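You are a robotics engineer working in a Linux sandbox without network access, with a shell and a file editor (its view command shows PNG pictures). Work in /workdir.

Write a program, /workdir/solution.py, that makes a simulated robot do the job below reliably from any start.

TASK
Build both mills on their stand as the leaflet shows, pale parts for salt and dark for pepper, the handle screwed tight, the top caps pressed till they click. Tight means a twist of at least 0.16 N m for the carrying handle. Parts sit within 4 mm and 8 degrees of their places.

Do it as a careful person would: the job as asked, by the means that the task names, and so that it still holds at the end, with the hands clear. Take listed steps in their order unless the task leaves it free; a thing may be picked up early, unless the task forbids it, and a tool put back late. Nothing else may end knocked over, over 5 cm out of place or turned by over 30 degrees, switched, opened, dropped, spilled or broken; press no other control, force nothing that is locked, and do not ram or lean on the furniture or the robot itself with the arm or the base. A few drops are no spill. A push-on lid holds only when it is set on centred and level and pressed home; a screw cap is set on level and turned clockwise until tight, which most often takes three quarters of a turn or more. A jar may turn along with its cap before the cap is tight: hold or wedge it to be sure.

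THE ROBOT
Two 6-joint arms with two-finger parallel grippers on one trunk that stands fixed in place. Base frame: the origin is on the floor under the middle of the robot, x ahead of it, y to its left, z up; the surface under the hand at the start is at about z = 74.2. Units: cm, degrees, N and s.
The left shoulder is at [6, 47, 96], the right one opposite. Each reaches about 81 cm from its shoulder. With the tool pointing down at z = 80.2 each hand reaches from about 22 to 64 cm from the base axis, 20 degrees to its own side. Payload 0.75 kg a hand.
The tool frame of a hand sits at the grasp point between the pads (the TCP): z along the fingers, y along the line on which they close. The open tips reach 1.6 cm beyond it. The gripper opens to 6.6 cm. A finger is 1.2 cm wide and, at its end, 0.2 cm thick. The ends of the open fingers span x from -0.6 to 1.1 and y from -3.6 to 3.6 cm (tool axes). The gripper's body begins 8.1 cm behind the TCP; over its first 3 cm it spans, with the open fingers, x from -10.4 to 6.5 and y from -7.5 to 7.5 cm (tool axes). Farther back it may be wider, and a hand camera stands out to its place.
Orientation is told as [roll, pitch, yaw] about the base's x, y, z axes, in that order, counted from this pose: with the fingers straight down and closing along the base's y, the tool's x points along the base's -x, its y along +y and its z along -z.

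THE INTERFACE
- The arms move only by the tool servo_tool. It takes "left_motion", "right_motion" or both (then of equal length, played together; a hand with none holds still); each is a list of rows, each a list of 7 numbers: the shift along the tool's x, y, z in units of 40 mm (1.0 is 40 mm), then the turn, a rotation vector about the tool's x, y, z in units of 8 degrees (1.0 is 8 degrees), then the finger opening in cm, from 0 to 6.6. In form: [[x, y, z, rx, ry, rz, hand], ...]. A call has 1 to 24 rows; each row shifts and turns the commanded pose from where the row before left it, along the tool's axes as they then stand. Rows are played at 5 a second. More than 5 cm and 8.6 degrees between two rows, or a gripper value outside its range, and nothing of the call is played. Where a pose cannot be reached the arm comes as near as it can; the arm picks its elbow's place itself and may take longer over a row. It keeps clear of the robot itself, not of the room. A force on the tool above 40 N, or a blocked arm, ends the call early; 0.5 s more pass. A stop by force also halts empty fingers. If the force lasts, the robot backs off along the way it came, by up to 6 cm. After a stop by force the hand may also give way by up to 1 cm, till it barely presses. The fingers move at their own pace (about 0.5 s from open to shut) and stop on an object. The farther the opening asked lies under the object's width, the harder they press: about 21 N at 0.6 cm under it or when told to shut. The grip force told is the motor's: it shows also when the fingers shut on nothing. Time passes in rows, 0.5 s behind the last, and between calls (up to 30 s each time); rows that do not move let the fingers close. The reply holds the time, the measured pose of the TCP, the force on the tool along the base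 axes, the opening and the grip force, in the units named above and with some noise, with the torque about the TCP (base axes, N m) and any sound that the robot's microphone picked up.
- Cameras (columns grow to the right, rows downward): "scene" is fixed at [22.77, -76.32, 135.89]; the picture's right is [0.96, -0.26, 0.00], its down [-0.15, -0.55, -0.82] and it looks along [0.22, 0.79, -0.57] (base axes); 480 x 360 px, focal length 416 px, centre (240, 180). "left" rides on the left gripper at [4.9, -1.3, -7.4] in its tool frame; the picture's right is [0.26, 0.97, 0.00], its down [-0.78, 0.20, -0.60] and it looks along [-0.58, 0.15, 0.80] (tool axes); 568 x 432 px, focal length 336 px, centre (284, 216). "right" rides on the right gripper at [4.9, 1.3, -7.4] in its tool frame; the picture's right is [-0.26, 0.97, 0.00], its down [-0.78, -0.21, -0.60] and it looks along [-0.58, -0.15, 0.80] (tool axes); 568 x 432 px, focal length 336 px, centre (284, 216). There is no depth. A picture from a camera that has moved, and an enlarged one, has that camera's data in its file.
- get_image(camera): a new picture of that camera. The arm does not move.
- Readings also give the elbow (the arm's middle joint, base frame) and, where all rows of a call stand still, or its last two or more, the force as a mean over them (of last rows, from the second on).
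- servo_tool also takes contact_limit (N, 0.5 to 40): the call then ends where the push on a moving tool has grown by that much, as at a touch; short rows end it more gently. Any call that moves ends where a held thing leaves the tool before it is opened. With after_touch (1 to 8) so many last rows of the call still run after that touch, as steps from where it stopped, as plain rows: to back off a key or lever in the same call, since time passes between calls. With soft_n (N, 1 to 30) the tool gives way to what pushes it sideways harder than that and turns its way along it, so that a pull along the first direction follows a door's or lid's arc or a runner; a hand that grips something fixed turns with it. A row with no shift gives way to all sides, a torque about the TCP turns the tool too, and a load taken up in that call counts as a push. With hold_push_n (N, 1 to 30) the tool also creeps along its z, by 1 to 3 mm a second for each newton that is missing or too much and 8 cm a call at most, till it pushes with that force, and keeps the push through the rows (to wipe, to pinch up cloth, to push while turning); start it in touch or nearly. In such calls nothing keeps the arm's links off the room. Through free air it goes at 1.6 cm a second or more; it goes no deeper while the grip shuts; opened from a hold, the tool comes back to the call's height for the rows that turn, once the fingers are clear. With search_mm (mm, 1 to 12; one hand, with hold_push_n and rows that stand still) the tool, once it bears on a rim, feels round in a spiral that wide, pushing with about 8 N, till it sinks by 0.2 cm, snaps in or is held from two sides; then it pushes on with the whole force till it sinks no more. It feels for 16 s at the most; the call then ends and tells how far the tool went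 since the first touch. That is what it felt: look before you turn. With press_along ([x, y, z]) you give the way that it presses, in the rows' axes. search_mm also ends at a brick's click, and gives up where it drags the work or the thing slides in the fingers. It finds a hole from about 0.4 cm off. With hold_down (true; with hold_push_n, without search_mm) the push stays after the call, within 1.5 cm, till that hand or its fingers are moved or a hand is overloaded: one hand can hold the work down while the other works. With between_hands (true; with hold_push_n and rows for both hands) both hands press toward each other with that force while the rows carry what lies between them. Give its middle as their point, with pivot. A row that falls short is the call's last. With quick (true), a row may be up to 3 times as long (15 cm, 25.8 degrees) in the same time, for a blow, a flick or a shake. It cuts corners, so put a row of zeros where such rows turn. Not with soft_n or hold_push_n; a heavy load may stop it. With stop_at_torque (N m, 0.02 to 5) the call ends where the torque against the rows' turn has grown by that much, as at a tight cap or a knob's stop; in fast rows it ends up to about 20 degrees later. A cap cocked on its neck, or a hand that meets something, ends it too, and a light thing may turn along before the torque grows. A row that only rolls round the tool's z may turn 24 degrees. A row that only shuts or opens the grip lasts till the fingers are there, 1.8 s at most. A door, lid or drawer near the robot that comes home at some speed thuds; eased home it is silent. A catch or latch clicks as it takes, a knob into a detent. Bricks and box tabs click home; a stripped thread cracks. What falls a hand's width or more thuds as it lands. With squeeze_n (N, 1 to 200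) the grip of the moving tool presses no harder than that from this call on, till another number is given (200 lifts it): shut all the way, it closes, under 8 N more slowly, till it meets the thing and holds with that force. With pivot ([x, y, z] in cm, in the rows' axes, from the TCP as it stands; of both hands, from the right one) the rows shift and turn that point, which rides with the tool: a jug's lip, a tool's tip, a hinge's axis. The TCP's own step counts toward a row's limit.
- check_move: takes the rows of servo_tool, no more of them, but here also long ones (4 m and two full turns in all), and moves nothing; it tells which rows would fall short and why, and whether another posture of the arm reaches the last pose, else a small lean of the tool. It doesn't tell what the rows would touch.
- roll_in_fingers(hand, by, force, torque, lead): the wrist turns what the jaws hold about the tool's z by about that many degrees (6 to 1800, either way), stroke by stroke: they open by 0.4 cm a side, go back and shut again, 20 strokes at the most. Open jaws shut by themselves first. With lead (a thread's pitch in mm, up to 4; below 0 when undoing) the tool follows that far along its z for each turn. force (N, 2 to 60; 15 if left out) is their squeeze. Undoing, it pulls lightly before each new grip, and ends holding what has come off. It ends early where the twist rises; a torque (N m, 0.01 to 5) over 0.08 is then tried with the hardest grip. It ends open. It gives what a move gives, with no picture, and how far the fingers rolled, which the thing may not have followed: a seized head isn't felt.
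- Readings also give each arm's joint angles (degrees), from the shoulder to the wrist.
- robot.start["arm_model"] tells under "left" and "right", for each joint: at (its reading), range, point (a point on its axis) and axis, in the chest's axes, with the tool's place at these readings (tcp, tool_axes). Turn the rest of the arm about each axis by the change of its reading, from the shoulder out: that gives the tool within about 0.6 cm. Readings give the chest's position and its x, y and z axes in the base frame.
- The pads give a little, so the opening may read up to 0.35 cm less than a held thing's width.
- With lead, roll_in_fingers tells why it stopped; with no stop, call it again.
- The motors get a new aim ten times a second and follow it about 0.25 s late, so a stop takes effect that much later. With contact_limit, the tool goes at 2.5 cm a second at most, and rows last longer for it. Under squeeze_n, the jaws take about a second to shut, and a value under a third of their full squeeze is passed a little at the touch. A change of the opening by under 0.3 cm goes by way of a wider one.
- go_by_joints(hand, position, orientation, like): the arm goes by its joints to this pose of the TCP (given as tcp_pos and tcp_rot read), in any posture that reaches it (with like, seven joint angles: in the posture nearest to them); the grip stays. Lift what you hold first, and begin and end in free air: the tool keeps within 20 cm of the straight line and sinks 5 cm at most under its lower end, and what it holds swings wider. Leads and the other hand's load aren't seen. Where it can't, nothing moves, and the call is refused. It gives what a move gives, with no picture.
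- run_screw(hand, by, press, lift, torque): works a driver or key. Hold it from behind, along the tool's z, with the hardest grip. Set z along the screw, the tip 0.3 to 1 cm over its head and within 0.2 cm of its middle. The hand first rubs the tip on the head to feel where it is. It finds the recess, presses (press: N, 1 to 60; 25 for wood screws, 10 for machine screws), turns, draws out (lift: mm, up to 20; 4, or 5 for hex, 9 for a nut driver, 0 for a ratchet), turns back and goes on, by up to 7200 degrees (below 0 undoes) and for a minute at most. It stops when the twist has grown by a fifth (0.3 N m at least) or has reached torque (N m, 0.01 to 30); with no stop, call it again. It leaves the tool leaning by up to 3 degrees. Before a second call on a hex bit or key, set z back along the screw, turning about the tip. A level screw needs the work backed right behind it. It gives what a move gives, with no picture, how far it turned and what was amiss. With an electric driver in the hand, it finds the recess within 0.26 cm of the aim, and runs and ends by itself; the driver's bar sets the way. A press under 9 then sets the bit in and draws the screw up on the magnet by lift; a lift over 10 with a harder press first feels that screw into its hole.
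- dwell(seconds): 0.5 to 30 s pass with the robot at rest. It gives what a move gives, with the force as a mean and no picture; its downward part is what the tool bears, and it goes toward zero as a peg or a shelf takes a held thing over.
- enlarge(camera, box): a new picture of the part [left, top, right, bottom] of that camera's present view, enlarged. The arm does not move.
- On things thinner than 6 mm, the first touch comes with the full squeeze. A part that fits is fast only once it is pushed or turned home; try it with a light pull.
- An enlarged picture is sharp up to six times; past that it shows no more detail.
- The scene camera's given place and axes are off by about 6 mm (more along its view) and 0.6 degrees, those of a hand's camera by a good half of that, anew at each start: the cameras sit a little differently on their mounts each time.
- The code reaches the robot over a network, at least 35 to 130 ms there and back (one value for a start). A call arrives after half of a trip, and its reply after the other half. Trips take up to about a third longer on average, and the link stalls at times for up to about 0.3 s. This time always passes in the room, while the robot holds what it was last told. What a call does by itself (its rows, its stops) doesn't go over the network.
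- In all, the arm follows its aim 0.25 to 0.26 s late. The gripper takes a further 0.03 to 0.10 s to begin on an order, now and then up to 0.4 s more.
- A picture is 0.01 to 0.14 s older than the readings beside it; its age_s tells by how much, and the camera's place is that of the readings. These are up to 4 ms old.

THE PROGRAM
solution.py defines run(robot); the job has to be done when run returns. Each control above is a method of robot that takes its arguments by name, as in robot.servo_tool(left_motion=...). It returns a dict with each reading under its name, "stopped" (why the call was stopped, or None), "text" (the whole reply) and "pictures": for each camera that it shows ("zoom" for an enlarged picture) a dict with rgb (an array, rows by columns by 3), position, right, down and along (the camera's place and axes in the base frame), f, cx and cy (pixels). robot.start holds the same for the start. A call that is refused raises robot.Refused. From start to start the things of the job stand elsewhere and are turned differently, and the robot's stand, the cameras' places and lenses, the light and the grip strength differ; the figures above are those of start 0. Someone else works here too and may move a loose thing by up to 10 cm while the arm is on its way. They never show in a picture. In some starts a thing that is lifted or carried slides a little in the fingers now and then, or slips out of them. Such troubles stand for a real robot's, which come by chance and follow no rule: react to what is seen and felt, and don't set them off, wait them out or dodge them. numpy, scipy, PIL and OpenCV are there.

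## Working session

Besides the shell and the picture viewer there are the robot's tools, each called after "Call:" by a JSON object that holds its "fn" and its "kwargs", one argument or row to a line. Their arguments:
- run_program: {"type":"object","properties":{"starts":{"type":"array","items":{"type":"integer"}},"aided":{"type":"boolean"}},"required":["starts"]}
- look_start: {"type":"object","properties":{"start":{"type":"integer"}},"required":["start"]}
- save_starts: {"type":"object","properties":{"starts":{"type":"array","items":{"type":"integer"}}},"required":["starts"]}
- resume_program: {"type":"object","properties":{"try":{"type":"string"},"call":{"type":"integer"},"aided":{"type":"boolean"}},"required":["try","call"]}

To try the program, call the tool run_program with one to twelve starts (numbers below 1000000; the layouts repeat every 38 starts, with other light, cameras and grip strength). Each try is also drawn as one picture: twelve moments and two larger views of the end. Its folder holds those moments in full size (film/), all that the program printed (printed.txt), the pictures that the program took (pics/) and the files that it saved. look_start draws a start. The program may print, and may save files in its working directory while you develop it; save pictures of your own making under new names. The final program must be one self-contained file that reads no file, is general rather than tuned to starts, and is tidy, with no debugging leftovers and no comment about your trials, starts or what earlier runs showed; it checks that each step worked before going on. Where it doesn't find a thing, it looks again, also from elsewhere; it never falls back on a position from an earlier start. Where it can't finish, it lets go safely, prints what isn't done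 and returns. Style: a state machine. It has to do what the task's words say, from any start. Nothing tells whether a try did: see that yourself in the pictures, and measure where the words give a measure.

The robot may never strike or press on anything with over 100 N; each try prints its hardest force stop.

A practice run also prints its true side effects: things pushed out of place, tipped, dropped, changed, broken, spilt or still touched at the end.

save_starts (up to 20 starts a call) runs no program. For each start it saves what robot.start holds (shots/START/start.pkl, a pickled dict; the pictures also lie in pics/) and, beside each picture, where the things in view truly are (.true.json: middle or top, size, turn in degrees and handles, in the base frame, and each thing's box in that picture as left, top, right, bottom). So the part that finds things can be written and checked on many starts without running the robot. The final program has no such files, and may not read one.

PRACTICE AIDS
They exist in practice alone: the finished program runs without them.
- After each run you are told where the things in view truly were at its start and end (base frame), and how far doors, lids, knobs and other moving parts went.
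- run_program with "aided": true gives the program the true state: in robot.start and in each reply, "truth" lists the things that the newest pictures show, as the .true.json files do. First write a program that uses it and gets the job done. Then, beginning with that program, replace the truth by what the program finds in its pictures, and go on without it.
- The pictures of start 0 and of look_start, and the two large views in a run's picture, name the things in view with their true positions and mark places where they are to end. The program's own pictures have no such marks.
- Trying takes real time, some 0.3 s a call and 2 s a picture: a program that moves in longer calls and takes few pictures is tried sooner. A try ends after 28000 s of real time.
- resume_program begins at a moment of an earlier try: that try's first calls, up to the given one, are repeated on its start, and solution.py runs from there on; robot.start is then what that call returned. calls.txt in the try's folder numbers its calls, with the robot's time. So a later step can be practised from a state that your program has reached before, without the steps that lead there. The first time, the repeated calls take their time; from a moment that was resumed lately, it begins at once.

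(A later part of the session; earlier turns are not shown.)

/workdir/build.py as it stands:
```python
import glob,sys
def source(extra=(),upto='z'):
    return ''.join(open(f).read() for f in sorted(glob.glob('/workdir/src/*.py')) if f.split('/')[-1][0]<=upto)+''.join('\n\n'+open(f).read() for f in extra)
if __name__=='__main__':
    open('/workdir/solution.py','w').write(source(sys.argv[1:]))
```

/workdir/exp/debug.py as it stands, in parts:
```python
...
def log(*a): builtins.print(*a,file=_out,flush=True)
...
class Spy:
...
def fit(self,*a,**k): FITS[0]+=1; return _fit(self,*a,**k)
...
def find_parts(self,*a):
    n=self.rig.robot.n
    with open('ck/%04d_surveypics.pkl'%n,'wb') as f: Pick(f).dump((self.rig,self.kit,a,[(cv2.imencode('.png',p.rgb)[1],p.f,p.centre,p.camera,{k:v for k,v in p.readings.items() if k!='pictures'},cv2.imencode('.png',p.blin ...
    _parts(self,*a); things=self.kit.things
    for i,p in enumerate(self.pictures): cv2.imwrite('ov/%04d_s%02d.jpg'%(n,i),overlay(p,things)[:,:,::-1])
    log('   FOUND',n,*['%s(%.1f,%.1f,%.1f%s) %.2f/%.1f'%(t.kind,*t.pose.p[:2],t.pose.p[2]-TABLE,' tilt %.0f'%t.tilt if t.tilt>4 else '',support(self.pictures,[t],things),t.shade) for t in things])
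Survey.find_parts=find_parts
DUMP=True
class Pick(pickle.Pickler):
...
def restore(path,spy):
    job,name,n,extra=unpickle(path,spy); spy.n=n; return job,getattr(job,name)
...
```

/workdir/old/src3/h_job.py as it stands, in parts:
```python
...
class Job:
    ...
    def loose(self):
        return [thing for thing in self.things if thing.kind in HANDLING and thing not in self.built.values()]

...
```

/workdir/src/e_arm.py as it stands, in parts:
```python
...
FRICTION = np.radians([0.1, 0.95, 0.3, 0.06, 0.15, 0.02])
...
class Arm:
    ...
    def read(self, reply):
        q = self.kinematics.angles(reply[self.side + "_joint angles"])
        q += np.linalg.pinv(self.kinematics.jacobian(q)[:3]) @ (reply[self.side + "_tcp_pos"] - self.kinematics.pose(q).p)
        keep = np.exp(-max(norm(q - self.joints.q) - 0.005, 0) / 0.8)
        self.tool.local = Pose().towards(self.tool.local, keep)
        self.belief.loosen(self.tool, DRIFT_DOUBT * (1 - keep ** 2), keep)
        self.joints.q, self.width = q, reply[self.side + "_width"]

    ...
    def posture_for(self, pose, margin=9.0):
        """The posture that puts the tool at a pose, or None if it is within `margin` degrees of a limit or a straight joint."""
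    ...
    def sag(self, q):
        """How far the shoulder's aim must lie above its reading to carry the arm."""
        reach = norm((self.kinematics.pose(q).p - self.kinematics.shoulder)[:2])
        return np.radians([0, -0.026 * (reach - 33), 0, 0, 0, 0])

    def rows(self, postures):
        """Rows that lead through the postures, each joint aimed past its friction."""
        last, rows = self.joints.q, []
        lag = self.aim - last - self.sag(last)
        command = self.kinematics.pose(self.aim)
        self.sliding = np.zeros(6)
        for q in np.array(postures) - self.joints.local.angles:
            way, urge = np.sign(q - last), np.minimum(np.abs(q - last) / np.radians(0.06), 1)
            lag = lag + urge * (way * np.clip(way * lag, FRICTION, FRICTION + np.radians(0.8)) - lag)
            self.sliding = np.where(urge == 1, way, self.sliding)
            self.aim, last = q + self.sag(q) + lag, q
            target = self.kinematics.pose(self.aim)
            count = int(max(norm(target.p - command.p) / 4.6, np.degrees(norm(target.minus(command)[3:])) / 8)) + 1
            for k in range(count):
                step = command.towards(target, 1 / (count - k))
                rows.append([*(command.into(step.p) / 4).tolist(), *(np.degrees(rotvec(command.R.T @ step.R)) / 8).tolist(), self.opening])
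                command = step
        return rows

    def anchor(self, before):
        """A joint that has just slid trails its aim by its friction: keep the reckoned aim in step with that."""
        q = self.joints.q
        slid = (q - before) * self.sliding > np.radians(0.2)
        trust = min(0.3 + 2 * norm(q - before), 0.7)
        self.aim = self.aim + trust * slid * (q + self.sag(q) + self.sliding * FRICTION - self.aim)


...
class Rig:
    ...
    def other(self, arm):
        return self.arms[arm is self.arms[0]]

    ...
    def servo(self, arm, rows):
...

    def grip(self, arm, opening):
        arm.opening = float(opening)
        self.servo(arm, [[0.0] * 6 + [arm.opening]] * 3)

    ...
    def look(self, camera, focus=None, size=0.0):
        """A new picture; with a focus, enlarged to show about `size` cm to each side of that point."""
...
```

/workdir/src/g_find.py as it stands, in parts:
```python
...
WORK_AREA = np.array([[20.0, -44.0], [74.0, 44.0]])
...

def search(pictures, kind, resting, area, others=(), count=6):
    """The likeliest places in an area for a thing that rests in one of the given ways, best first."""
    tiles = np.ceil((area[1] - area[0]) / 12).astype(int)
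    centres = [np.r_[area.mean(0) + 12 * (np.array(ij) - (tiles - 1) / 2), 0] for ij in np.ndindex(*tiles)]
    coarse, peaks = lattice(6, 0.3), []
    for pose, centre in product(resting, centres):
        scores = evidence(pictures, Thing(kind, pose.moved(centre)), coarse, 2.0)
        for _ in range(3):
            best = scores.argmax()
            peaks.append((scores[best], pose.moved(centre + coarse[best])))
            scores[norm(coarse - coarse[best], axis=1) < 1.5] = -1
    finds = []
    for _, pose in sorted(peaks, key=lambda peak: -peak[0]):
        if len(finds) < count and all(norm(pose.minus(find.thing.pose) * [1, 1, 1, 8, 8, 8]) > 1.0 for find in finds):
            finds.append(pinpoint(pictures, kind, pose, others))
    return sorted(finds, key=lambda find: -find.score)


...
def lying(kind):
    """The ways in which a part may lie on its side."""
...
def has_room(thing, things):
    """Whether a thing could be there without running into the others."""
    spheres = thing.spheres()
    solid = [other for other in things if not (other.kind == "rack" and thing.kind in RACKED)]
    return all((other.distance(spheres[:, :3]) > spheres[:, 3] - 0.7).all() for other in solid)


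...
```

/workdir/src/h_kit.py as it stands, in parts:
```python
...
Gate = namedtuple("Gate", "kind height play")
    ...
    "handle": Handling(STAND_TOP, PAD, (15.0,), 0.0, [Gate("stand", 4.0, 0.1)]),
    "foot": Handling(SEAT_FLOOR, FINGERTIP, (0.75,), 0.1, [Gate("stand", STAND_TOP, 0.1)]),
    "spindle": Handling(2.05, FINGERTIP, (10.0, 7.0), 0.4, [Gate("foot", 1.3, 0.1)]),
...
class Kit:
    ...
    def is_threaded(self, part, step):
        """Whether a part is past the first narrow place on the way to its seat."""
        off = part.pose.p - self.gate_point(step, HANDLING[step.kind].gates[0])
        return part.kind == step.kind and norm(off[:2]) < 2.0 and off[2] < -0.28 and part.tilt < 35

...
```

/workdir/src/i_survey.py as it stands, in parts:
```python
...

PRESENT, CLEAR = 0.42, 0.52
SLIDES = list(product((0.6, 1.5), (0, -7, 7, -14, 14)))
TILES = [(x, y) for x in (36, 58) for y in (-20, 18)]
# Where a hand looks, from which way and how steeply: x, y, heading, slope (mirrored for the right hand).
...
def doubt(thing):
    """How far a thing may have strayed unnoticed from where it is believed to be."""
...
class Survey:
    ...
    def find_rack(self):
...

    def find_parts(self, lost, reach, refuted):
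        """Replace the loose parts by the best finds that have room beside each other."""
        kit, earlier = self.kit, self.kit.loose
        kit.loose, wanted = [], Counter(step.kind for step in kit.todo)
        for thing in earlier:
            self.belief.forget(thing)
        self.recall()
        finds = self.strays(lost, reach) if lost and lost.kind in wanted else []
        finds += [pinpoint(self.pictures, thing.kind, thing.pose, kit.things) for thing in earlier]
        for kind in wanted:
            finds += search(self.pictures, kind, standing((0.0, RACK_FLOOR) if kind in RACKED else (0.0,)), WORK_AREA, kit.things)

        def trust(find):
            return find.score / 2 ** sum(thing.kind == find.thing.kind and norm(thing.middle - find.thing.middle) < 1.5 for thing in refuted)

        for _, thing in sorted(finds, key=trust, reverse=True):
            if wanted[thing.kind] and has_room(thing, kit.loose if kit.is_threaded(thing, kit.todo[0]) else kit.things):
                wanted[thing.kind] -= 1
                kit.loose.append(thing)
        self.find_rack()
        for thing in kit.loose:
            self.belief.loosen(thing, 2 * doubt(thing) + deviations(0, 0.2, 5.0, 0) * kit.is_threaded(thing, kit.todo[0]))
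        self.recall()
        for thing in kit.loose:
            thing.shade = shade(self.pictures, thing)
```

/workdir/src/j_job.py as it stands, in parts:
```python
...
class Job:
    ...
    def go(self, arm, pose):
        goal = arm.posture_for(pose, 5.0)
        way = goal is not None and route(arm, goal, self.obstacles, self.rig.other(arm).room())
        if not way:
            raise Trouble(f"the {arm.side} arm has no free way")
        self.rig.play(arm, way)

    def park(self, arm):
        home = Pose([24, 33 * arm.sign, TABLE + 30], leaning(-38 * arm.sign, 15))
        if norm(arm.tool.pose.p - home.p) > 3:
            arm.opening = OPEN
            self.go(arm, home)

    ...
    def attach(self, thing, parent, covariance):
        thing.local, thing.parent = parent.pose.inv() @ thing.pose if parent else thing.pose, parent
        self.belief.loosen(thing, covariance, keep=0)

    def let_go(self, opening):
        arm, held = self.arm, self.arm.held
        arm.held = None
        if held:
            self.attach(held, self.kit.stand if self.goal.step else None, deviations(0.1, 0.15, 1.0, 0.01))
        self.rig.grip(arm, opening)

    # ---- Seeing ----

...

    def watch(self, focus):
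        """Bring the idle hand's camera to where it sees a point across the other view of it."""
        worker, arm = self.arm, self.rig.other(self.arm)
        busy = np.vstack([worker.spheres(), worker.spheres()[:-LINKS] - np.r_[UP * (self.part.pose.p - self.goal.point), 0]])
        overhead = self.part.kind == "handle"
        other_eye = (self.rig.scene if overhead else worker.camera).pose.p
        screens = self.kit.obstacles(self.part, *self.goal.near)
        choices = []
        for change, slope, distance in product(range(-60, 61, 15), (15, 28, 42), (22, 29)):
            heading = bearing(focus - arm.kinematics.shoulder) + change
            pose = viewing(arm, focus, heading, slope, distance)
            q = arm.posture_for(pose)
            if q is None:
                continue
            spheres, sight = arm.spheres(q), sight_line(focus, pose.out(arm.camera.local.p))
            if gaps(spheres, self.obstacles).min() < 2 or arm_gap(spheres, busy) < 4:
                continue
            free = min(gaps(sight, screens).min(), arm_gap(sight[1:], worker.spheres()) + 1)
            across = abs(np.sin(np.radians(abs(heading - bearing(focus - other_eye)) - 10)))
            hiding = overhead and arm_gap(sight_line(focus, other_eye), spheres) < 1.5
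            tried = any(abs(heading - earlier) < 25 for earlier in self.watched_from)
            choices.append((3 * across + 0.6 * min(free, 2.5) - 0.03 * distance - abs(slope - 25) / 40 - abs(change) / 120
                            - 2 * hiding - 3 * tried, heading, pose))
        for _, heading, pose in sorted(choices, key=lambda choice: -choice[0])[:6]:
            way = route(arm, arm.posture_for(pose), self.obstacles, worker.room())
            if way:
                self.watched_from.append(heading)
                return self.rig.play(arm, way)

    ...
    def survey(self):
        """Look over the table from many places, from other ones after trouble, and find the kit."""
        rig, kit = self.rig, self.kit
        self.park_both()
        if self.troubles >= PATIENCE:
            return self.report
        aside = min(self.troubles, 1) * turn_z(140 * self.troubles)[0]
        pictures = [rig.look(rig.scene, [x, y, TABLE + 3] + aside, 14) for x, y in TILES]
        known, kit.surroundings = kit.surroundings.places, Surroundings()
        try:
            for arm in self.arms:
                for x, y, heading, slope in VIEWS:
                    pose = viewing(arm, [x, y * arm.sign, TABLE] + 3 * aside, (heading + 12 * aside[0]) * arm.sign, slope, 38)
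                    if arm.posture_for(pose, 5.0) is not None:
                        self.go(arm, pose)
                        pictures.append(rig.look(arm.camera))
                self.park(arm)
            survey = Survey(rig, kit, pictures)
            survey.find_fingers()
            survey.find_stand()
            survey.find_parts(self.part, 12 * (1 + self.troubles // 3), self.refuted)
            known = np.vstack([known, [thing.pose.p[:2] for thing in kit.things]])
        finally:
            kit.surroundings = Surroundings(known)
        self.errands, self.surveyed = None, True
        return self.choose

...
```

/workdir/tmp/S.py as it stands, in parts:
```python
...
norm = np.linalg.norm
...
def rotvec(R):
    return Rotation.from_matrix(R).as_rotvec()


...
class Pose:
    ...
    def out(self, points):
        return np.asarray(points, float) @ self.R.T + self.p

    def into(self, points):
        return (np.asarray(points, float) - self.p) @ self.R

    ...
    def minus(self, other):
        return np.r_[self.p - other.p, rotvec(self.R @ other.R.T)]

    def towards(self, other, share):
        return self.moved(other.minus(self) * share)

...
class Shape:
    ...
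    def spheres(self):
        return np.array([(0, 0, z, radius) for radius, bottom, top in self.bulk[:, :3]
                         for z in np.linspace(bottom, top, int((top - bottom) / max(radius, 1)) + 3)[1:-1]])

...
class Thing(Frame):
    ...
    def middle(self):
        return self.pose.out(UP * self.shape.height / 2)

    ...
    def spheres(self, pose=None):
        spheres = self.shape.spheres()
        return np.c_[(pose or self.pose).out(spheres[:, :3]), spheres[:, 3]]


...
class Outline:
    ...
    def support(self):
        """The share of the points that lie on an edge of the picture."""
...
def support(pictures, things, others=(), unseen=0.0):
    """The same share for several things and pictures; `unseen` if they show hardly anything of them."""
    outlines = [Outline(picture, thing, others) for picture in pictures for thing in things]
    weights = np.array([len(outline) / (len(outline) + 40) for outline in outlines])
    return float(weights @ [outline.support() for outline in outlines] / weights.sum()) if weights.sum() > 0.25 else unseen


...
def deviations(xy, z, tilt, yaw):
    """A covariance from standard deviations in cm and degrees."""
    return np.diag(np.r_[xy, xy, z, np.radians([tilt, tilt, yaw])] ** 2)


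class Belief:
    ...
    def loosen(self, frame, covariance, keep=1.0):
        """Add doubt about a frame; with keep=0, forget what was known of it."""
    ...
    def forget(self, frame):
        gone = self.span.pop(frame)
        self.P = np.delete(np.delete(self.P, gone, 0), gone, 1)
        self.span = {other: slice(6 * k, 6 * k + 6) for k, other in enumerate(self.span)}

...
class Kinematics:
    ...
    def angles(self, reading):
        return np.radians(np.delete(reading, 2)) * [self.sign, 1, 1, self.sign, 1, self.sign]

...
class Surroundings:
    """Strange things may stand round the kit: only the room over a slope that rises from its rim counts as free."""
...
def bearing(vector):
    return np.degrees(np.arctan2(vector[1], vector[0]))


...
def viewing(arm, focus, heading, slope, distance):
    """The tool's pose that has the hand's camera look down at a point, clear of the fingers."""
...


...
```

```bash
cd /workdir && python3 - <<'E'
p='src/e_arm.py'; s=open(p).read()
a=s.index('    def rows(self, postures):'); b=s.index('    def anchor(self')
s=s[:a]+'''    def aim_at(self, aim):
        """Rows that take the motors' aim straight to new joint angles."""
        command, target = self.kinematics.pose(self.aim), self.kinematics.pose(aim)
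        count = int(max(norm(target.p - command.p) / 4.6, np.degrees(norm(target.minus(command)[3:])) / 8)) + 1
        self.aim, rows = aim, []
        for k in range(count):
            step = command.towards(target, 1 / (count - k))
            rows.append([*(command.into(step.p) / 4).tolist(), *(np.degrees(rotvec(command.R.T @ step.R)) / 8).tolist(), self.opening])
            command = step
        return rows

    def rows(self, postures):
        """Rows that lead through the postures, each joint aimed past its friction."""
        last, rows = self.joints.q, []
        lag = self.aim - last - self.sag(last)
        self.sliding = np.zeros(6)
        for q in np.array(postures) - self.joints.local.angles:
            way, urge = np.sign(q - last), np.minimum(np.abs(q - last) / np.radians(0.06), 1)
            lag = lag + urge * (way * np.clip(way * lag, FRICTION, FRICTION + np.radians(0.8)) - lag)
            self.sliding, last = np.where(urge == 1, way, self.sliding), q
            rows += self.aim_at(q + self.sag(q) + lag)
        return rows

'''+s[b:]
s=s.replace('''    def grip(self, arm, opening):''','''    def ease(self, arm):
        """Stop pressing: aim the motors at where the arm is."""
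        self.servo(arm, arm.aim_at(arm.joints.q + arm.sag(arm.joints.q)))

    def grip(self, arm, opening):''')
open(p,'w').write(s)

p='src/h_kit.py'; s=open(p).read()
s=s.replace('FINGERTIP, (0.75,), 0.1, [Gate("stand"','FINGERTIP, (0.9,), 0.1, [Gate("stand"')
open(p,'w').write(s)

p='src/i_survey.py'; s=open(p).read()
s=s.replace('''PRESENT, CLEAR = 0.42, 0.52
''','''PRESENT, CLEAR = 0.42, 0.52
SURE = 0.165
''')
s=s.replace('''    def find_parts(self, lost, reach, refuted):
        """Replace the loose parts by the best finds that have room beside each other."""''','''    def find_parts(self, lost, reach, refuted, bears_out):
        """Replace the loose parts by the best finds that have room beside each other; doubtful ones must be borne out."""''')
a=s.index('        for _, thing in sorted(finds, key=trust'); b=s.index('        self.find_rack()')
s=s[:a]+'''        rejected = []
        for find in sorted(finds, key=trust, reverse=True):
            thing = find.thing
            others = [other for other in rejected if other.kind == thing.kind]
            if not wanted[thing.kind] or len(others) > 8 or any(is_alike(thing.pose, other.pose) for other in others):
                continue
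            if is_within(thing, WORK_AREA) and has_room(thing, kit.loose if kit.is_threaded(thing, kit.todo[0]) else kit.things):
                if (trust(find) > SURE and thing.tilt < 45) or bears_out(thing):
                    wanted[thing.kind] -= 1
                    kit.loose.append(thing)
                else:
                    rejected.append(thing)
'''+s[b:]
open(p,'w').write(s)

p='src/g_find.py'; s=open(p).read()
s=s.replace('''        if len(finds) < count and all(norm(pose.minus(find.thing.pose) * [1, 1, 1, 8, 8, 8]) > 1.0 for find in finds):''','''        if len(finds) < count and not any(is_alike(pose, find.thing.pose) for find in finds):''')
s=s.replace('''def search(pictures''','''def is_alike(pose, other):
    return norm(pose.minus(other) * [1, 1, 1, 8, 8, 8]) < 1.0


def is_within(thing, area):
    return (area[0] < thing.middle[:2]).all() and (thing.middle[:2] < area[1]).all()


def search(pictures''')
open(p,'w').write(s)

p='src/j_job.py'; s=open(p).read()
s=s.replace('''        arm, held = self.arm, self.arm.held
        arm.held = None
        if held:
            self.attach(held, self.kit.stand if self.goal.step else None, deviations(0.1, 0.15, 1.0, 0.01))
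        self.rig.grip(arm, opening)
''','''        arm, held = self.arm, self.arm.held
        arm.held = None
        if held:
            self.attach(held, self.kit.stand if self.goal.step else None, deviations(0.1, 0.15, 1.0, 0.01))
        self.rig.ease(arm)
        self.rig.grip(arm, opening)
''')
s=s.replace('''    def watch(self, focus):''','''    def close_ups(self, focus, size):
        """Enlarged pictures of a point from several sides, taken from high above the table."""
        yield self.rig.look(self.rig.scene, focus, size)
        for arm in self.arms:
            for change in (-35, 0, 35):
                pose = viewing(arm, focus, bearing(focus - arm.kinematics.shoulder) + change, 55, 38)
                if arm.posture_for(pose, 5.0) is not None:
                    self.go(arm, pose)
                    yield self.rig.look(arm.camera, focus, size)
            self.park(arm)

    def bears_out(self, thing):
        """Whether close-ups show a thing that the survey has only hinted at."""
        things, shares = self.kit.things + [thing], []
        self.belief.loosen(thing, 2 * doubt(thing))
        for picture in self.close_ups(thing.middle, 5 + thing.shape.height / 2):
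            saved = self.belief.saved()
            self.belief.fit([picture], things)
            shares.append(support([picture], [thing], things))
            self.belief.restore(saved)
        self.belief.forget(thing)
        self.shares = shares
        return np.mean(sorted(shares)[-3:]) > CLEAR - 0.015 * self.troubles

    def watch(self, focus):''')
s=s.replace("12 * (1 + self.troubles // 3), self.refuted)","12 * (1 + self.troubles // 3), self.refuted, self.bears_out)")
open(p,'w').write(s)

p='exp/debug.py'; s=open(p).read()
s=s.replace("dump((self.rig,self.kit,a,[","dump((self.rig,self.kit,a[:3],[")
s=s.replace('''DUMP=True''','''_bears=Job.bears_out
def bears_out(self,thing):
    n=self.rig.robot.n; r=_bears(self,thing); log('   BEARS',n,thing.kind,thing.pose.p,'tilt %.0f'%thing.tilt,np.array(self.shares),r); return r
Job.bears_out=bears_out
DUMP=True''')
open(p,'w').write(s)
E
cat > exp/r30.py <<'E'
_search=search; ALL=[]
def search(pictures,kind,*a,**k):
    f=_search(pictures,kind,*a,**k); ALL.append((pictures,kind,f)); return f
def run(robot):
    job=Job(Spy(robot)); job.survey(); kit=job.kit; kit.surroundings=Surroundings(); pics=ALL[-1][0]
    true=list(kit.loose); todo=[]
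    for _,kind,f in list(ALL):
        if kind in('spring','cap'): todo+=[x for x in f if has_room(x.thing,[t for t in kit.things if t.kind!=kind]) and is_within(x.thing,WORK_AREA)][:4]
        if kind in('barrel','spindle','foot'): todo+=[x for x in f if has_room(x.thing,[t for t in kit.things if t.kind!=kind and t.kind!='rack']) and is_within(x.thing,WORK_AREA)][1:3]
    todo+=[x for x in _search(pics,'spring',lying('spring'),np.array([[62.,-12],[74,12]]),kit.things)][:2]
    todo+=[x for x in _search(pics,'spring',lying('spring'),np.array([[30.,-44],[54,-32]]),kit.things)][:2]
    for x in todo:
        real=[t for t in true if t.kind==x.thing.kind and norm(t.pose.p-x.thing.pose.p)<1 and x.thing.tilt<45]
        kit.loose=[t for t in true if t not in real]
        try: r=job.bears_out(x.thing); log('TEST',x.thing.kind,'TRUE ' if real else 'false','%.2f'%x.score,x.thing.pose.p[:2].round(0),'L'*int(x.thing.tilt>45),np.array(job.shares),'%.2f'%np.mean(sorted(job.shares)[-3:]))
        except Trouble as e: log('TEST trouble',e)
E
python3 build.py exp/debug.py exp/r30.py
```

```text
(no output)
```

Call:
{"fn": "run_program", "kwargs": {
  "starts": [18,34,30]
}}

```text
start 18: the program ran to its end; ended at 320 s after 186 calls; force stops 0; side effects: none; picture: runs/028_start18/film.png
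truly, at the start (base frame, cm): mill stand middle [49.3, -5.5, 76.1], turned -90.0 degrees; mill foot middle [38.4, -2.0, 75.0], turned -97.0 degrees; salt spindle middle [60.8, 0.2, 81.5], turned -96.0 degrees; mill spring middle [66.8, 15.7, 75.0], turned 40.0 degrees; grinding ring middle [31.7, 16.4, 75.6], turned 33.0 degrees; mill barrel middle [61.2, 12.4, 77.6], turned -93.0 degrees; guide collar middle [40.5, 17.5, 74.9], turned -27.0 degrees; salt head middle [53.4, 17.7, 75.7], turned -84.0 degrees; mill foot middle [38.6, -12.9, 75.0], turned -94.0 degrees; pepper spindle middle [60.2, -5.8, 81.5], turned -96.0 degrees; mill spring middle [30.8, 5.0, 75.1], turned 46.0 degrees; grinding ring middle [35.0, -21.7, 75.6], turned -178.0 degrees; mill barrel middle [58.4, -22.0, 77.6], turned -175.0 degrees; guide collar middle [43.2, -22.2, 75.0], turned -90.0 degrees; pepper head middle [50.9, -24.7, 75.7], turned -95.0 degrees; carrying handle middle [39.8, 8.1, 82.4], turned -73.0 degrees
truly, at the end (base frame, cm): mill stand middle [49.3, -5.5, 76.1], turned -90.0 degrees; mill foot middle [38.4, -2.0, 75.0], turned -97.0 degrees; salt spindle middle [60.8, 0.2, 81.5], turned -96.0 degrees; mill spring middle [66.8, 15.7, 75.0], turned 40.0 degrees; grinding ring middle [31.7, 16.4, 75.6], turned 33.0 degrees; mill barrel middle [61.2, 12.4, 77.6], turned -93.0 degrees; guide collar middle [40.5, 17.5, 74.9], turned -27.0 degrees; salt head middle [53.4, 17.7, 75.7], turned -84.0 degrees; mill foot middle [38.6, -12.9, 75.0], turned -94.0 degrees; pepper spindle middle [60.2, -5.8, 81.5], turned -96.0 degrees; grinding ring middle [35.0, -21.7, 75.6], turned -178.0 degrees; mill barrel middle [58.4, -22.0, 77.6], turned -175.0 degrees; guide collar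 middle [43.2, -22.2, 75.0], turned -90.0 degrees; pepper head middle [50.9, -24.7, 75.7], turned -95.0 degrees; carrying handle middle [39.8, 8.1, 82.4], turned -73.0 degrees; top cap middle [30.0, -5.3, 75.0], turned 122.0 degrees

start 34: the program ran to its end; ended at 303 s after 172 calls; force stops 0; side effects: none; picture: runs/028_start34/film.png
truly, at the start (base frame, cm): mill stand middle [50.5, -6.5, 76.1], turned -93.0 degrees; mill foot middle [33.0, 2.6, 75.0], turned 91.0 degrees; salt spindle middle [59.8, -0.6, 81.5], turned -91.0 degrees; mill spring middle [63.5, 4.7, 75.1], turned 125.0 degrees; grinding ring middle [32.6, 17.6, 75.5], turned -77.0 degrees; mill barrel middle [63.9, 11.0, 77.6], turned 88.0 degrees; guide collar middle [46.3, 9.4, 75.0], turned -88.0 degrees; salt head middle [45.4, 19.6, 75.6], turned 4.0 degrees; mill foot middle [35.3, -8.8, 75.0], turned -98.0 degrees; pepper spindle middle [59.7, -6.6, 81.5], turned -91.0 degrees; mill spring middle [41.5, -4.2, 75.1], turned 59.0 degrees; grinding ring middle [34.4, -22.9, 75.6], turned -112.0 degrees; mill barrel middle [62.1, -19.6, 77.6], turned -93.0 degrees; guide collar middle [43.5, -24.5, 75.0], turned -163.0 degrees; pepper head middle [52.5, -23.2, 75.7], turned 152.0 degrees; carrying handle middle [64.6, -13.5, 82.4], turned -106.0 degrees
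truly, at the end (base frame, cm): mill stand middle [50.5, -6.5, 76.1], turned -93.0 degrees; mill foot middle [33.0, 2.6, 75.0], turned 91.0 degrees; salt spindle middle [59.8, -0.6, 81.5], turned -91.0 degrees; mill spring middle [63.5, 4.7, 75.1], turned 125.0 degrees; grinding ring middle [32.6, 17.6, 75.5], turned -77.0 degrees; mill barrel middle [63.9, 11.0, 77.6], turned 88.0 degrees; guide collar middle [46.3, 9.4, 75.0], turned -88.0 degrees; salt head middle [45.4, 19.6, 75.6], turned 4.0 degrees; mill foot middle [35.3, -8.8, 75.0], turned -98.0 degrees; pepper spindle middle [59.7, -6.6, 81.5], turned -91.0 degrees; mill spring middle [41.5, -4.2, 75.1], turned 59.0 degrees; grinding ring middle [34.4, -22.9, 75.6], turned -112.0 degrees; mill barrel middle [62.1, -19.6, 77.6], turned -93.0 degrees; guide collar middle [43.5, -24.5, 75.0], turned -163.0 degrees; pepper head middle [52.5, -23.2, 75.7], turned 152.0 degrees; carrying handle middle [64.6, -13.5, 82.4], turned -106.0 degrees

start 30: the program ran to its end; ended at 356 s after 199 calls; force stops 0; side effects: none; picture: runs/028_start30/film.png
truly, at the start (base frame, cm): mill stand middle [50.0, -4.0, 76.1], turned -90.0 degrees; mill foot middle [38.5, 7.0, 75.0], turned 142.0 degrees; salt spindle middle [61.8, -2.0, 81.5], turned -99.0 degrees; mill spring middle [30.4, 9.8, 75.1], turned 115.0 degrees; grinding ring middle [35.1, 19.0, 75.4], turned 69.0 degrees; mill barrel middle [63.1, 6.9, 77.6], turned -158.0 degrees; guide collar middle [43.7, 17.3, 74.9], turned 5.0 degrees; salt head middle [56.2, 16.1, 75.7], turned -100.0 degrees; mill foot middle [38.1, -2.2, 75.0], turned 150.0 degrees; pepper spindle middle [60.9, -7.9, 81.5], turned -99.0 degrees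; mill spring middle [63.0, -28.1, 75.1], turned 57.0 degrees; grinding ring middle [39.9, -13.8, 75.6], turned 21.0 degrees; mill barrel middle [59.0, -22.6, 77.6], turned -89.0 degrees; guide collar middle [38.7, -22.5, 75.0], turned -63.0 degrees; pepper head middle [48.2, -21.4, 75.7], turned -96.0 degrees; carrying handle middle [60.0, -13.8, 83.0], turned -99.0 degrees
truly, at the end (base frame, cm): mill stand middle [50.0, -4.0, 76.1], turned -90.0 degrees; mill foot middle [38.5, 7.0, 75.0], turned 142.0 degrees; salt spindle middle [61.8, -2.0, 81.5], turned -99.0 degrees; grinding ring middle [35.1, 19.0, 75.4], turned 69.0 degrees; mill barrel middle [63.1, 6.9, 77.6], turned -158.0 degrees; guide collar middle [43.7, 17.3, 74.9], turned 5.0 degrees; salt head middle [56.2, 16.1, 75.7], turned -100.0 degrees; mill foot middle [38.1, -2.2, 75.0], turned 150.0 degrees; pepper spindle middle [60.9, -7.9, 81.5], turned -99.0 degrees; mill spring middle [63.0, -28.1, 75.1], turned 57.0 degrees; grinding ring middle [39.9, -13.8, 75.6], turned 21.0 degrees; mill barrel middle [59.0, -22.6, 77.6], turned -89.0 degrees; guide collar middle [38.7, -22.5, 75.0], turned -63.0 degrees; pepper head middle [48.2, -21.4, 75.7], turned -96.0 degrees; carrying handle middle [60.0, -13.8, 83.0], turned -99.0 degrees; top cap middle [44.9, 10.9, 75.0], turned 61.0 degrees
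```

```bash
cd /workdir; for r in 18 34 30; do echo == $r; grep "TEST\|Trace\|Error" runs/028_start$r/out.txt | cut -c1-160; grep -m3 BEARS runs/028_start$r/out.txt | head -2; done
```

```text
== 18
TEST foot TRUE  0.21 [ 38. -13.]  [0.   0.66 0.65 0.59 0.62 0.66 0.66] 0.66
TEST spindle TRUE  0.17 [61.  0.]  [0.72] 0.72
TEST spindle false 0.06 [27.  3.]  [0.29 0.16 0.16 0.14 0.17 0.17 0.13] 0.21
TEST spring TRUE  0.24 [31.  5.]  [0.   0.65 0.6  0.61 0.69 0.74 0.71] 0.71
TEST spring TRUE  0.12 [67. 16.]  [0.67 0.59 0.66 0.63] 0.66
TEST spring false 0.08 [ 35. -33.]  [0.27 0.33 0.34 0.33] 0.33
TEST barrel TRUE  0.19 [61. 13.]  [0.74 0.69 0.69 0.71] 0.71
TEST barrel false 0.09 [ 35. -42.]  [0.49 0.44 0.42 0.5 ] 0.47
TEST cap TRUE  0.25 [ 30. -20.]  [0.9  0.86 0.85 0.83 0.84 0.85] 0.87
TEST cap TRUE  0.23 [30. -5.]  [0.   0.87 0.87 0.88 0.84 0.86 0.8 ] 0.87
TEST cap false 0.13 [ 35. -33.]  [0.43 0.39 0.3  0.31] 0.37
TEST spring false 0.21 [63.  1.] L [0.39 0.63 0.  ] 0.34
TEST spring false 0.10 [73.  9.] L [0.36] 0.36
TEST spring false 0.16 [ 34. -42.] L [0.28 0.22 0.27 0.3 ] 0.28
TEST spring false 0.16 [ 34. -33.] L [0.55 0.28 0.3  0.34] 0.40
   BEARS 40 spring [66.62 15.94 74.15] tilt 0 [0.69 0.61 0.7  0.65] True
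   BEARS 48 foot [ 38.15 -12.75  74.07] tilt 0 [0.   0.66 0.65 0.59 0.62 0.66 0.66] True
== 34
TEST foot TRUE  0.20 [35. -9.]  [0.   0.65 0.61 0.59 0.59 0.62 0.62] 0.63
TEST spindle TRUE  0.17 [60. -1.]  [0.78 0.66] 0.72
TEST spindle false 0.04 [ 74. -19.]  [0.3] 0.30
TEST spring TRUE  0.25 [42. -4.]  [0.69 0.69 0.59 0.61 0.65 0.64 0.77] 0.72
TEST spring TRUE  0.16 [64.  5.]  [0.66 0.66] 0.66
TEST spring false 0.08 [ 58. -38.]  [0.25 0.21 0.21 0.19] 0.22
TEST spring false 0.07 [ 36. -33.]  [0.35 0.3  0.31 0.33] 0.33
TEST barrel TRUE  0.18 [64. 11.]  [0.7  0.71 0.72] 0.71
TEST barrel false 0.10 [ 35. -42.]  [0.5  0.41 0.34 0.49] 0.47
TEST cap TRUE  0.30 [ 33. -15.]  [0.   0.86 0.86 0.84 0.86 0.84 0.8 ] 0.86
TEST cap TRUE  0.28 [30. -8.]  [0.   0.85 0.86 0.84 0.83 0.84 0.8 ] 0.85
TEST cap false 0.11 [ 35. -33.]  [0.41 0.29 0.41 0.41] 0.41
TEST spring false 0.12 [73. -6.] L [0.43] 0.43
TEST spring false 0.10 [64.  6.] L [0.42 0.45] 0.44
TEST spring false 0.17 [ 35. -33.] L [0.   0.26 0.31 0.44] 0.34
TEST spring false 0.16 [ 34. -42.] L [0.38 0.24 0.26 0.28] 0.31
   BEARS 40 spring [63.61  4.61 74.15] tilt 0 [0.66 0.66] True
   BEARS 44 foot [35.34 -8.79 74.1 ] tilt 0 [0.   0.65 0.61 0.59 0.59 0.62 0.62] True
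== 30
TEST foot TRUE  0.19 [38. -2.]  [0.   0.65 0.61 0.6  0.59 0.65 0.6 ] 0.63
TEST spindle TRUE  0.14 [62. -1.]  [0.65] 0.65
TEST spindle false 0.05 [ 73. -18.]  [0.29] 0.29
TEST spring TRUE  0.20 [30. 10.]  [0.   0.75 0.66 0.61 0.68 0.7  0.72] 0.72
TEST spring TRUE  0.12 [ 63. -28.]  [0.52 0.58 0.52 0.59] 0.56
TEST spring false 0.09 [ 58. -38.]  [0.18 0.18 0.19 0.19] 0.19
TEST spring false 0.08 [ 36. -32.]  [0.43 0.29 0.32 0.33] 0.36
TEST barrel TRUE  0.16 [63.  8.]  [0.66 0.64 0.66] 0.65
TEST barrel false 0.13 [ 35. -42.]  [0.   0.36 0.4  0.47] 0.41
TEST cap TRUE  0.30 [ 32. -13.]  [0.   0.83 0.83 0.77 0.8  0.85 0.79] 0.84
TEST cap TRUE  0.25 [45. 12.]  [0.   0.8  0.79 0.84 0.84 0.82] 0.83
TEST cap false 0.08 [66. 31.]  [0.23 0.23 0.23 0.24] 0.23
TEST cap false 0.08 [ 36. -33.]  [0.49 0.39 0.41 0.31] 0.43
TEST spring false 0.18 [62.  1.] L [0.   0.47 0.  ] 0.16
TEST spring false 0.13 [62.  1.] L [0.   0.67 0.79] 0.48
TEST spring false 0.18 [ 35. -42.] L [0.   0.24 0.22 0.3 ] 0.25
TEST spring false 0.16 [ 34. -44.] L [0.   0.18 0.07 0.06] 0.10
   BEARS 40 barrel [63.08  7.68 74.15] tilt 0 [0.67 0.64 0.67] True
   BEARS 46 spindle [61.81 -1.32 74.75] tilt 0 [0.59] True
```

```bash
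cd /workdir && python3 - <<'E'
p='src/j_job.py'; s=open(p).read()
a=s.index('            for change in (-35, 0, 35):'); b=s.index('    def bears_out')
s=s[:a]+'''            for change in (-30, 0, 30):
                heading = bearing(focus - arm.kinematics.shoulder) + change
                poses = [viewing(arm, focus, heading, slope, 32 / np.sin(np.radians(slope))) for slope in (56, 48, 41)]
                for pose in [pose for pose in poses if arm.posture_for(pose, 5.0) is not None][:1]:
                    self.go(arm, pose)
                    yield self.rig.look(arm.camera, focus, size)
            self.park(arm)

'''+s[b:]
s=s.replace('''        return np.mean(sorted(shares)[-3:]) > CLEAR - 0.015 * self.troubles''','''        return np.median([share for share in shares if share] or 0) > CLEAR - 0.01 * (2 + self.troubles)''')
open(p,'w').write(s)
p='src/g_find.py'; s=open(p).read()
s=s.replace("> spheres[:, 3] - 0.7).all()","> np.maximum(spheres[:, 3] - 0.7, spheres[:, 3] / 2)).all()")
open(p,'w').write(s)
E
grep -v "      play" runs/027_start19/out.txt | sed -n 2,62p | cut -c1-230
```

```text
0 survey ('handle', None) t=0 real=0 cpu=0
   FOUND 40 stand(48.5,-5.9,0.0) 0.75/0.0 rack(62.9,-5.1,0.0) 0.78/0.0 head(50.2,-23.8,0.1) 0.84/4.3 collar(42.7,11.1,0.0) 0.73/4.8 handle(59.3,9.2,0.1) 0.78/4.4 head(50.5,11.7,0.1) 0.77/4.9 collar(41.5,-26.0,-0.0) 0.73/4.8 ring(3
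40 choose ('handle', None) t=56 real=277 cpu=49
   plan right cap [ 56.88 -13.16  74.2 ] lean 15 heading 14 ASIDE [ 33.94 -23.85  74.15] [('cap', ('handle', None))]
40 approach ('handle', None) t=56 real=299 cpu=61
   see 42 x1 0.79 r cap:0.79(58) moved [-0.02  0.03 -0.  ] tilt 0.0 
   see 44 x1 0.85 r cap:0.85(79) moved [0.04 0.02 0.  ] tilt 0.0 
44 grasp ('handle', None) t=92 real=324 cpu=61
   settle 46 +0 [ 0.01  0.01 -0.08] -> [ 0.01  0.01 -0.08] [-0.27 -0.04 -0.02] True
48 carry ('handle', None) t=98 real=329 cpu=61
   see 50 x1 0.77 r cap:0.77(55) moved [-0.04 -0.11 -0.09] tilt 0.1 
50 lower ('handle', None) t=102 real=335 cpu=62
52 release ('handle', None) t=106 real=340 cpu=62
54 inspect ('handle', None) t=109 real=343 cpu=62
   see 55 x1 0.79 r cap:0.79(69) moved [-0.08 -0.04  0.  ] tilt 0.4 
55 choose ('handle', None) t=109 real=345 cpu=62
   plan left handle [59.33  9.19 74.24] lean 55 heading -55  []
55 approach ('handle', None) t=109 real=345 cpu=62
   see 58 x1 0.77 l handle:0.77(97) moved [0.03 0.02 0.01] tilt 0.2 true [59.1, 9.0, 82.4] tilt 0 err [0.26 0.19 0.09]
   see 60 x1 0.80 l handle:0.80(112) moved [-0.07  0.09  0.01] tilt 0.2 true [59.1, 9.0, 82.4] tilt 0 err [0.2  0.28 0.11]
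60 grasp ('handle', None) t=120 real=357 cpu=63
   settle 62 +0 [0.02 0.01 0.07] -> [0.02 0.01 0.07] [ 0.07  0.21 -0.09] True
64 carry ('handle', None) t=125 real=364 cpu=63
65 align ('handle', None) t=129 real=368 cpu=63
   see 70 x13 0.17 lrs handle:0.79(79)/0.81(187)/0.69(168) stand:0.00(0)/0.21(149)/0.14(367) moved [-0.01 -0.4  -0.1 ] tilt 1.1 true [49.0, -6.0, 87.7] tilt 1 err [0.3  0.02 0.01]
70 align ('handle', None) t=136 real=386 cpu=69
   see 74 x13 0.17 lrs handle:0.80(79)/0.81(172)/0.72(162) stand:0.00(0)/0.20(227)/0.15(381) moved [-0.06  0.01  0.01] tilt 0.4 true [49.1, -6.0, 88.1] tilt 0 err [0.35 0.1  0.03]
74 align ('handle', None) t=142 real=402 cpu=74
   see 79 x13 0.13 lrs handle:0.80(79)/0.76(171)/0.71(162) stand:0.00(0)/0.10(338)/0.15(395) moved [ 0.05 -0.06  0.02] tilt 0.5 true [49.4, -5.8, 88.1] tilt 0 err [ 0.29 -0.01  0.02]
79 align ('handle', None) t=152 real=422 cpu=80
   see 85 x13 0.12 lrs handle:0.80(79)/0.70(147)/0.70(162) stand:0.00(0)/0.18(451)/0.05(180) moved [-0.02  0.03 -0.03] tilt 0.6 true [49.0, -5.6, 87.7] tilt 1 err [ 0.34 -0.01  0.01]
85 align ('handle', None) t=167 real=449 cpu=86
   see 91 x13 0.18 lrs handle:0.78(78)/0.65(140)/0.73(156) stand:0.00(0)/0.20(479)/0.17(269) moved [-0.01 -0.05  0.  ] tilt 0.4 true [49.3, -5.7, 87.9] tilt 0 err [0.33 0.07 0.07]
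PRINT Trouble in 'align': the handle is not seen clearly
92 recover ('handle', None) t=189 real=482 cpu=93
93 carry ('handle', None) t=190 real=484 cpu=93
   see 96 x13 0.59 ls handle:0.74(66)/0.43(61) moved [-0.06 -0.1  -0.09] tilt 1.3 true [33.7, -15.8, 86.4] tilt 1 err [ 0.47 -0.16  0.08]
96 lower ('handle', None) t=194 real=493 cpu=96
99 release ('handle', None) t=201 real=503 cpu=96
101 inspect ('handle', None) t=204 real=506 cpu=96
   see 102 x1 0.77 l handle:0.77(113) moved [-0.04  0.14 -0.06] tilt 0.5 true [33.4, -15.6, 82.4] tilt 0 err [ 0.43 -0.16 -0.02]
102 choose ('handle', None) t=204 real=508 cpu=96
102 survey ('handle', None) t=204 real=508 cpu=96
   FOUND 142 stand(45.8,-4.6,0.0) 0.76/0.0 rack(63.0,-5.1,0.0) 0.79/0.0 head(50.3,-23.8,0.1) 0.85/4.4 collar(42.7,11.0,0.0) 0.75/4.9 head(50.6,11.7,0.1) 0.77/4.9 cap(33.9,-24.1,0.0) 0.78/4.8 handle(33.7,-15.7,0.0) 0.78/4.3 collar(
142 choose ('handle', None) t=263 real=629 cpu=149
   plan right handle [ 33.73 -15.65  74.17] lean 30 heading 49  []
142 approach ('handle', None) t=263 real=630 cpu=151
   see 144 x1 0.73 r handle:0.73(111) moved [-0.02 -0.   -0.  ] tilt 0.1 true [33.4, -15.6, 82.4] tilt 0 err [ 0.29 -0.06  0.02]
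   see 146 x1 0.70 r handle:0.70(120) moved [-0.02 -0.03  0.  ] tilt 0.1 true [33.4, -15.6, 82.4] tilt 0 err [ 0.29 -0.07  0.02]
146 grasp ('handle', None) t=298 real=657 cpu=152
   settle 148 +2 [0.12 0.14 0.09] -> [ 0.   -0.05  0.02] [-0.18  0.09 -0.33] True
152 carry ('handle', None) t=306 real=665 cpu=152
153 align ('handle', None) t=309 real=669 cpu=152
   see 158 x1 0.66 rls handle:0.68(86)/0.78(180)/0.68(160) stand:0.70(16)/0.69(229)/0.62(370) moved [ 0.05  0.22 -0.06] tilt 0.7 true [46.4, -4.4, 88.0] tilt 0 err [ 0.32 -0.01  0.07]
   settle 159 +5 [0.13 0.29 1.07] -> [-0.05 -0.01 -0.02] [-0.04  0.19 -0.09] True
   see 167 x1 0.56 rls handle:0.63(87)/0.71(195)/0.56(170) stand:0.59(51)/0.50(195)/0.59(354) moved [-0.05 -0.02 -0.08] tilt 0.6 true [46.3, -4.6, 86.8] tilt 1 err [ 0.31 -0.01  0.03]
   settle 168 +2 [-0.11 -0.05 -0.18] -> [-0.01 -0.02 -0.13] [-0.39  0.26  0.17] True
170 thread ('handle', None) t=326 real=696 cpu=154
   see 174 x1 0.69 rls handle:0.65(84)/0.78(197)/0.64(172) moved [-0.11 -0.15  0.01] tilt 0.5 true [46.3, -4.5, 85.5] tilt 1 err [ 0.32 -0.03 -0.  ]
174 lower ('handle', None) t=328 real=702 cpu=155
174 engage ('handle', None) t=328 real=702 cpu=155
```

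```bash
cd /workdir && python3 build.py exp/debug.py && python3 -c "import ast;ast.parse(open('solution.py').read())"
```

```text
(no output)
```

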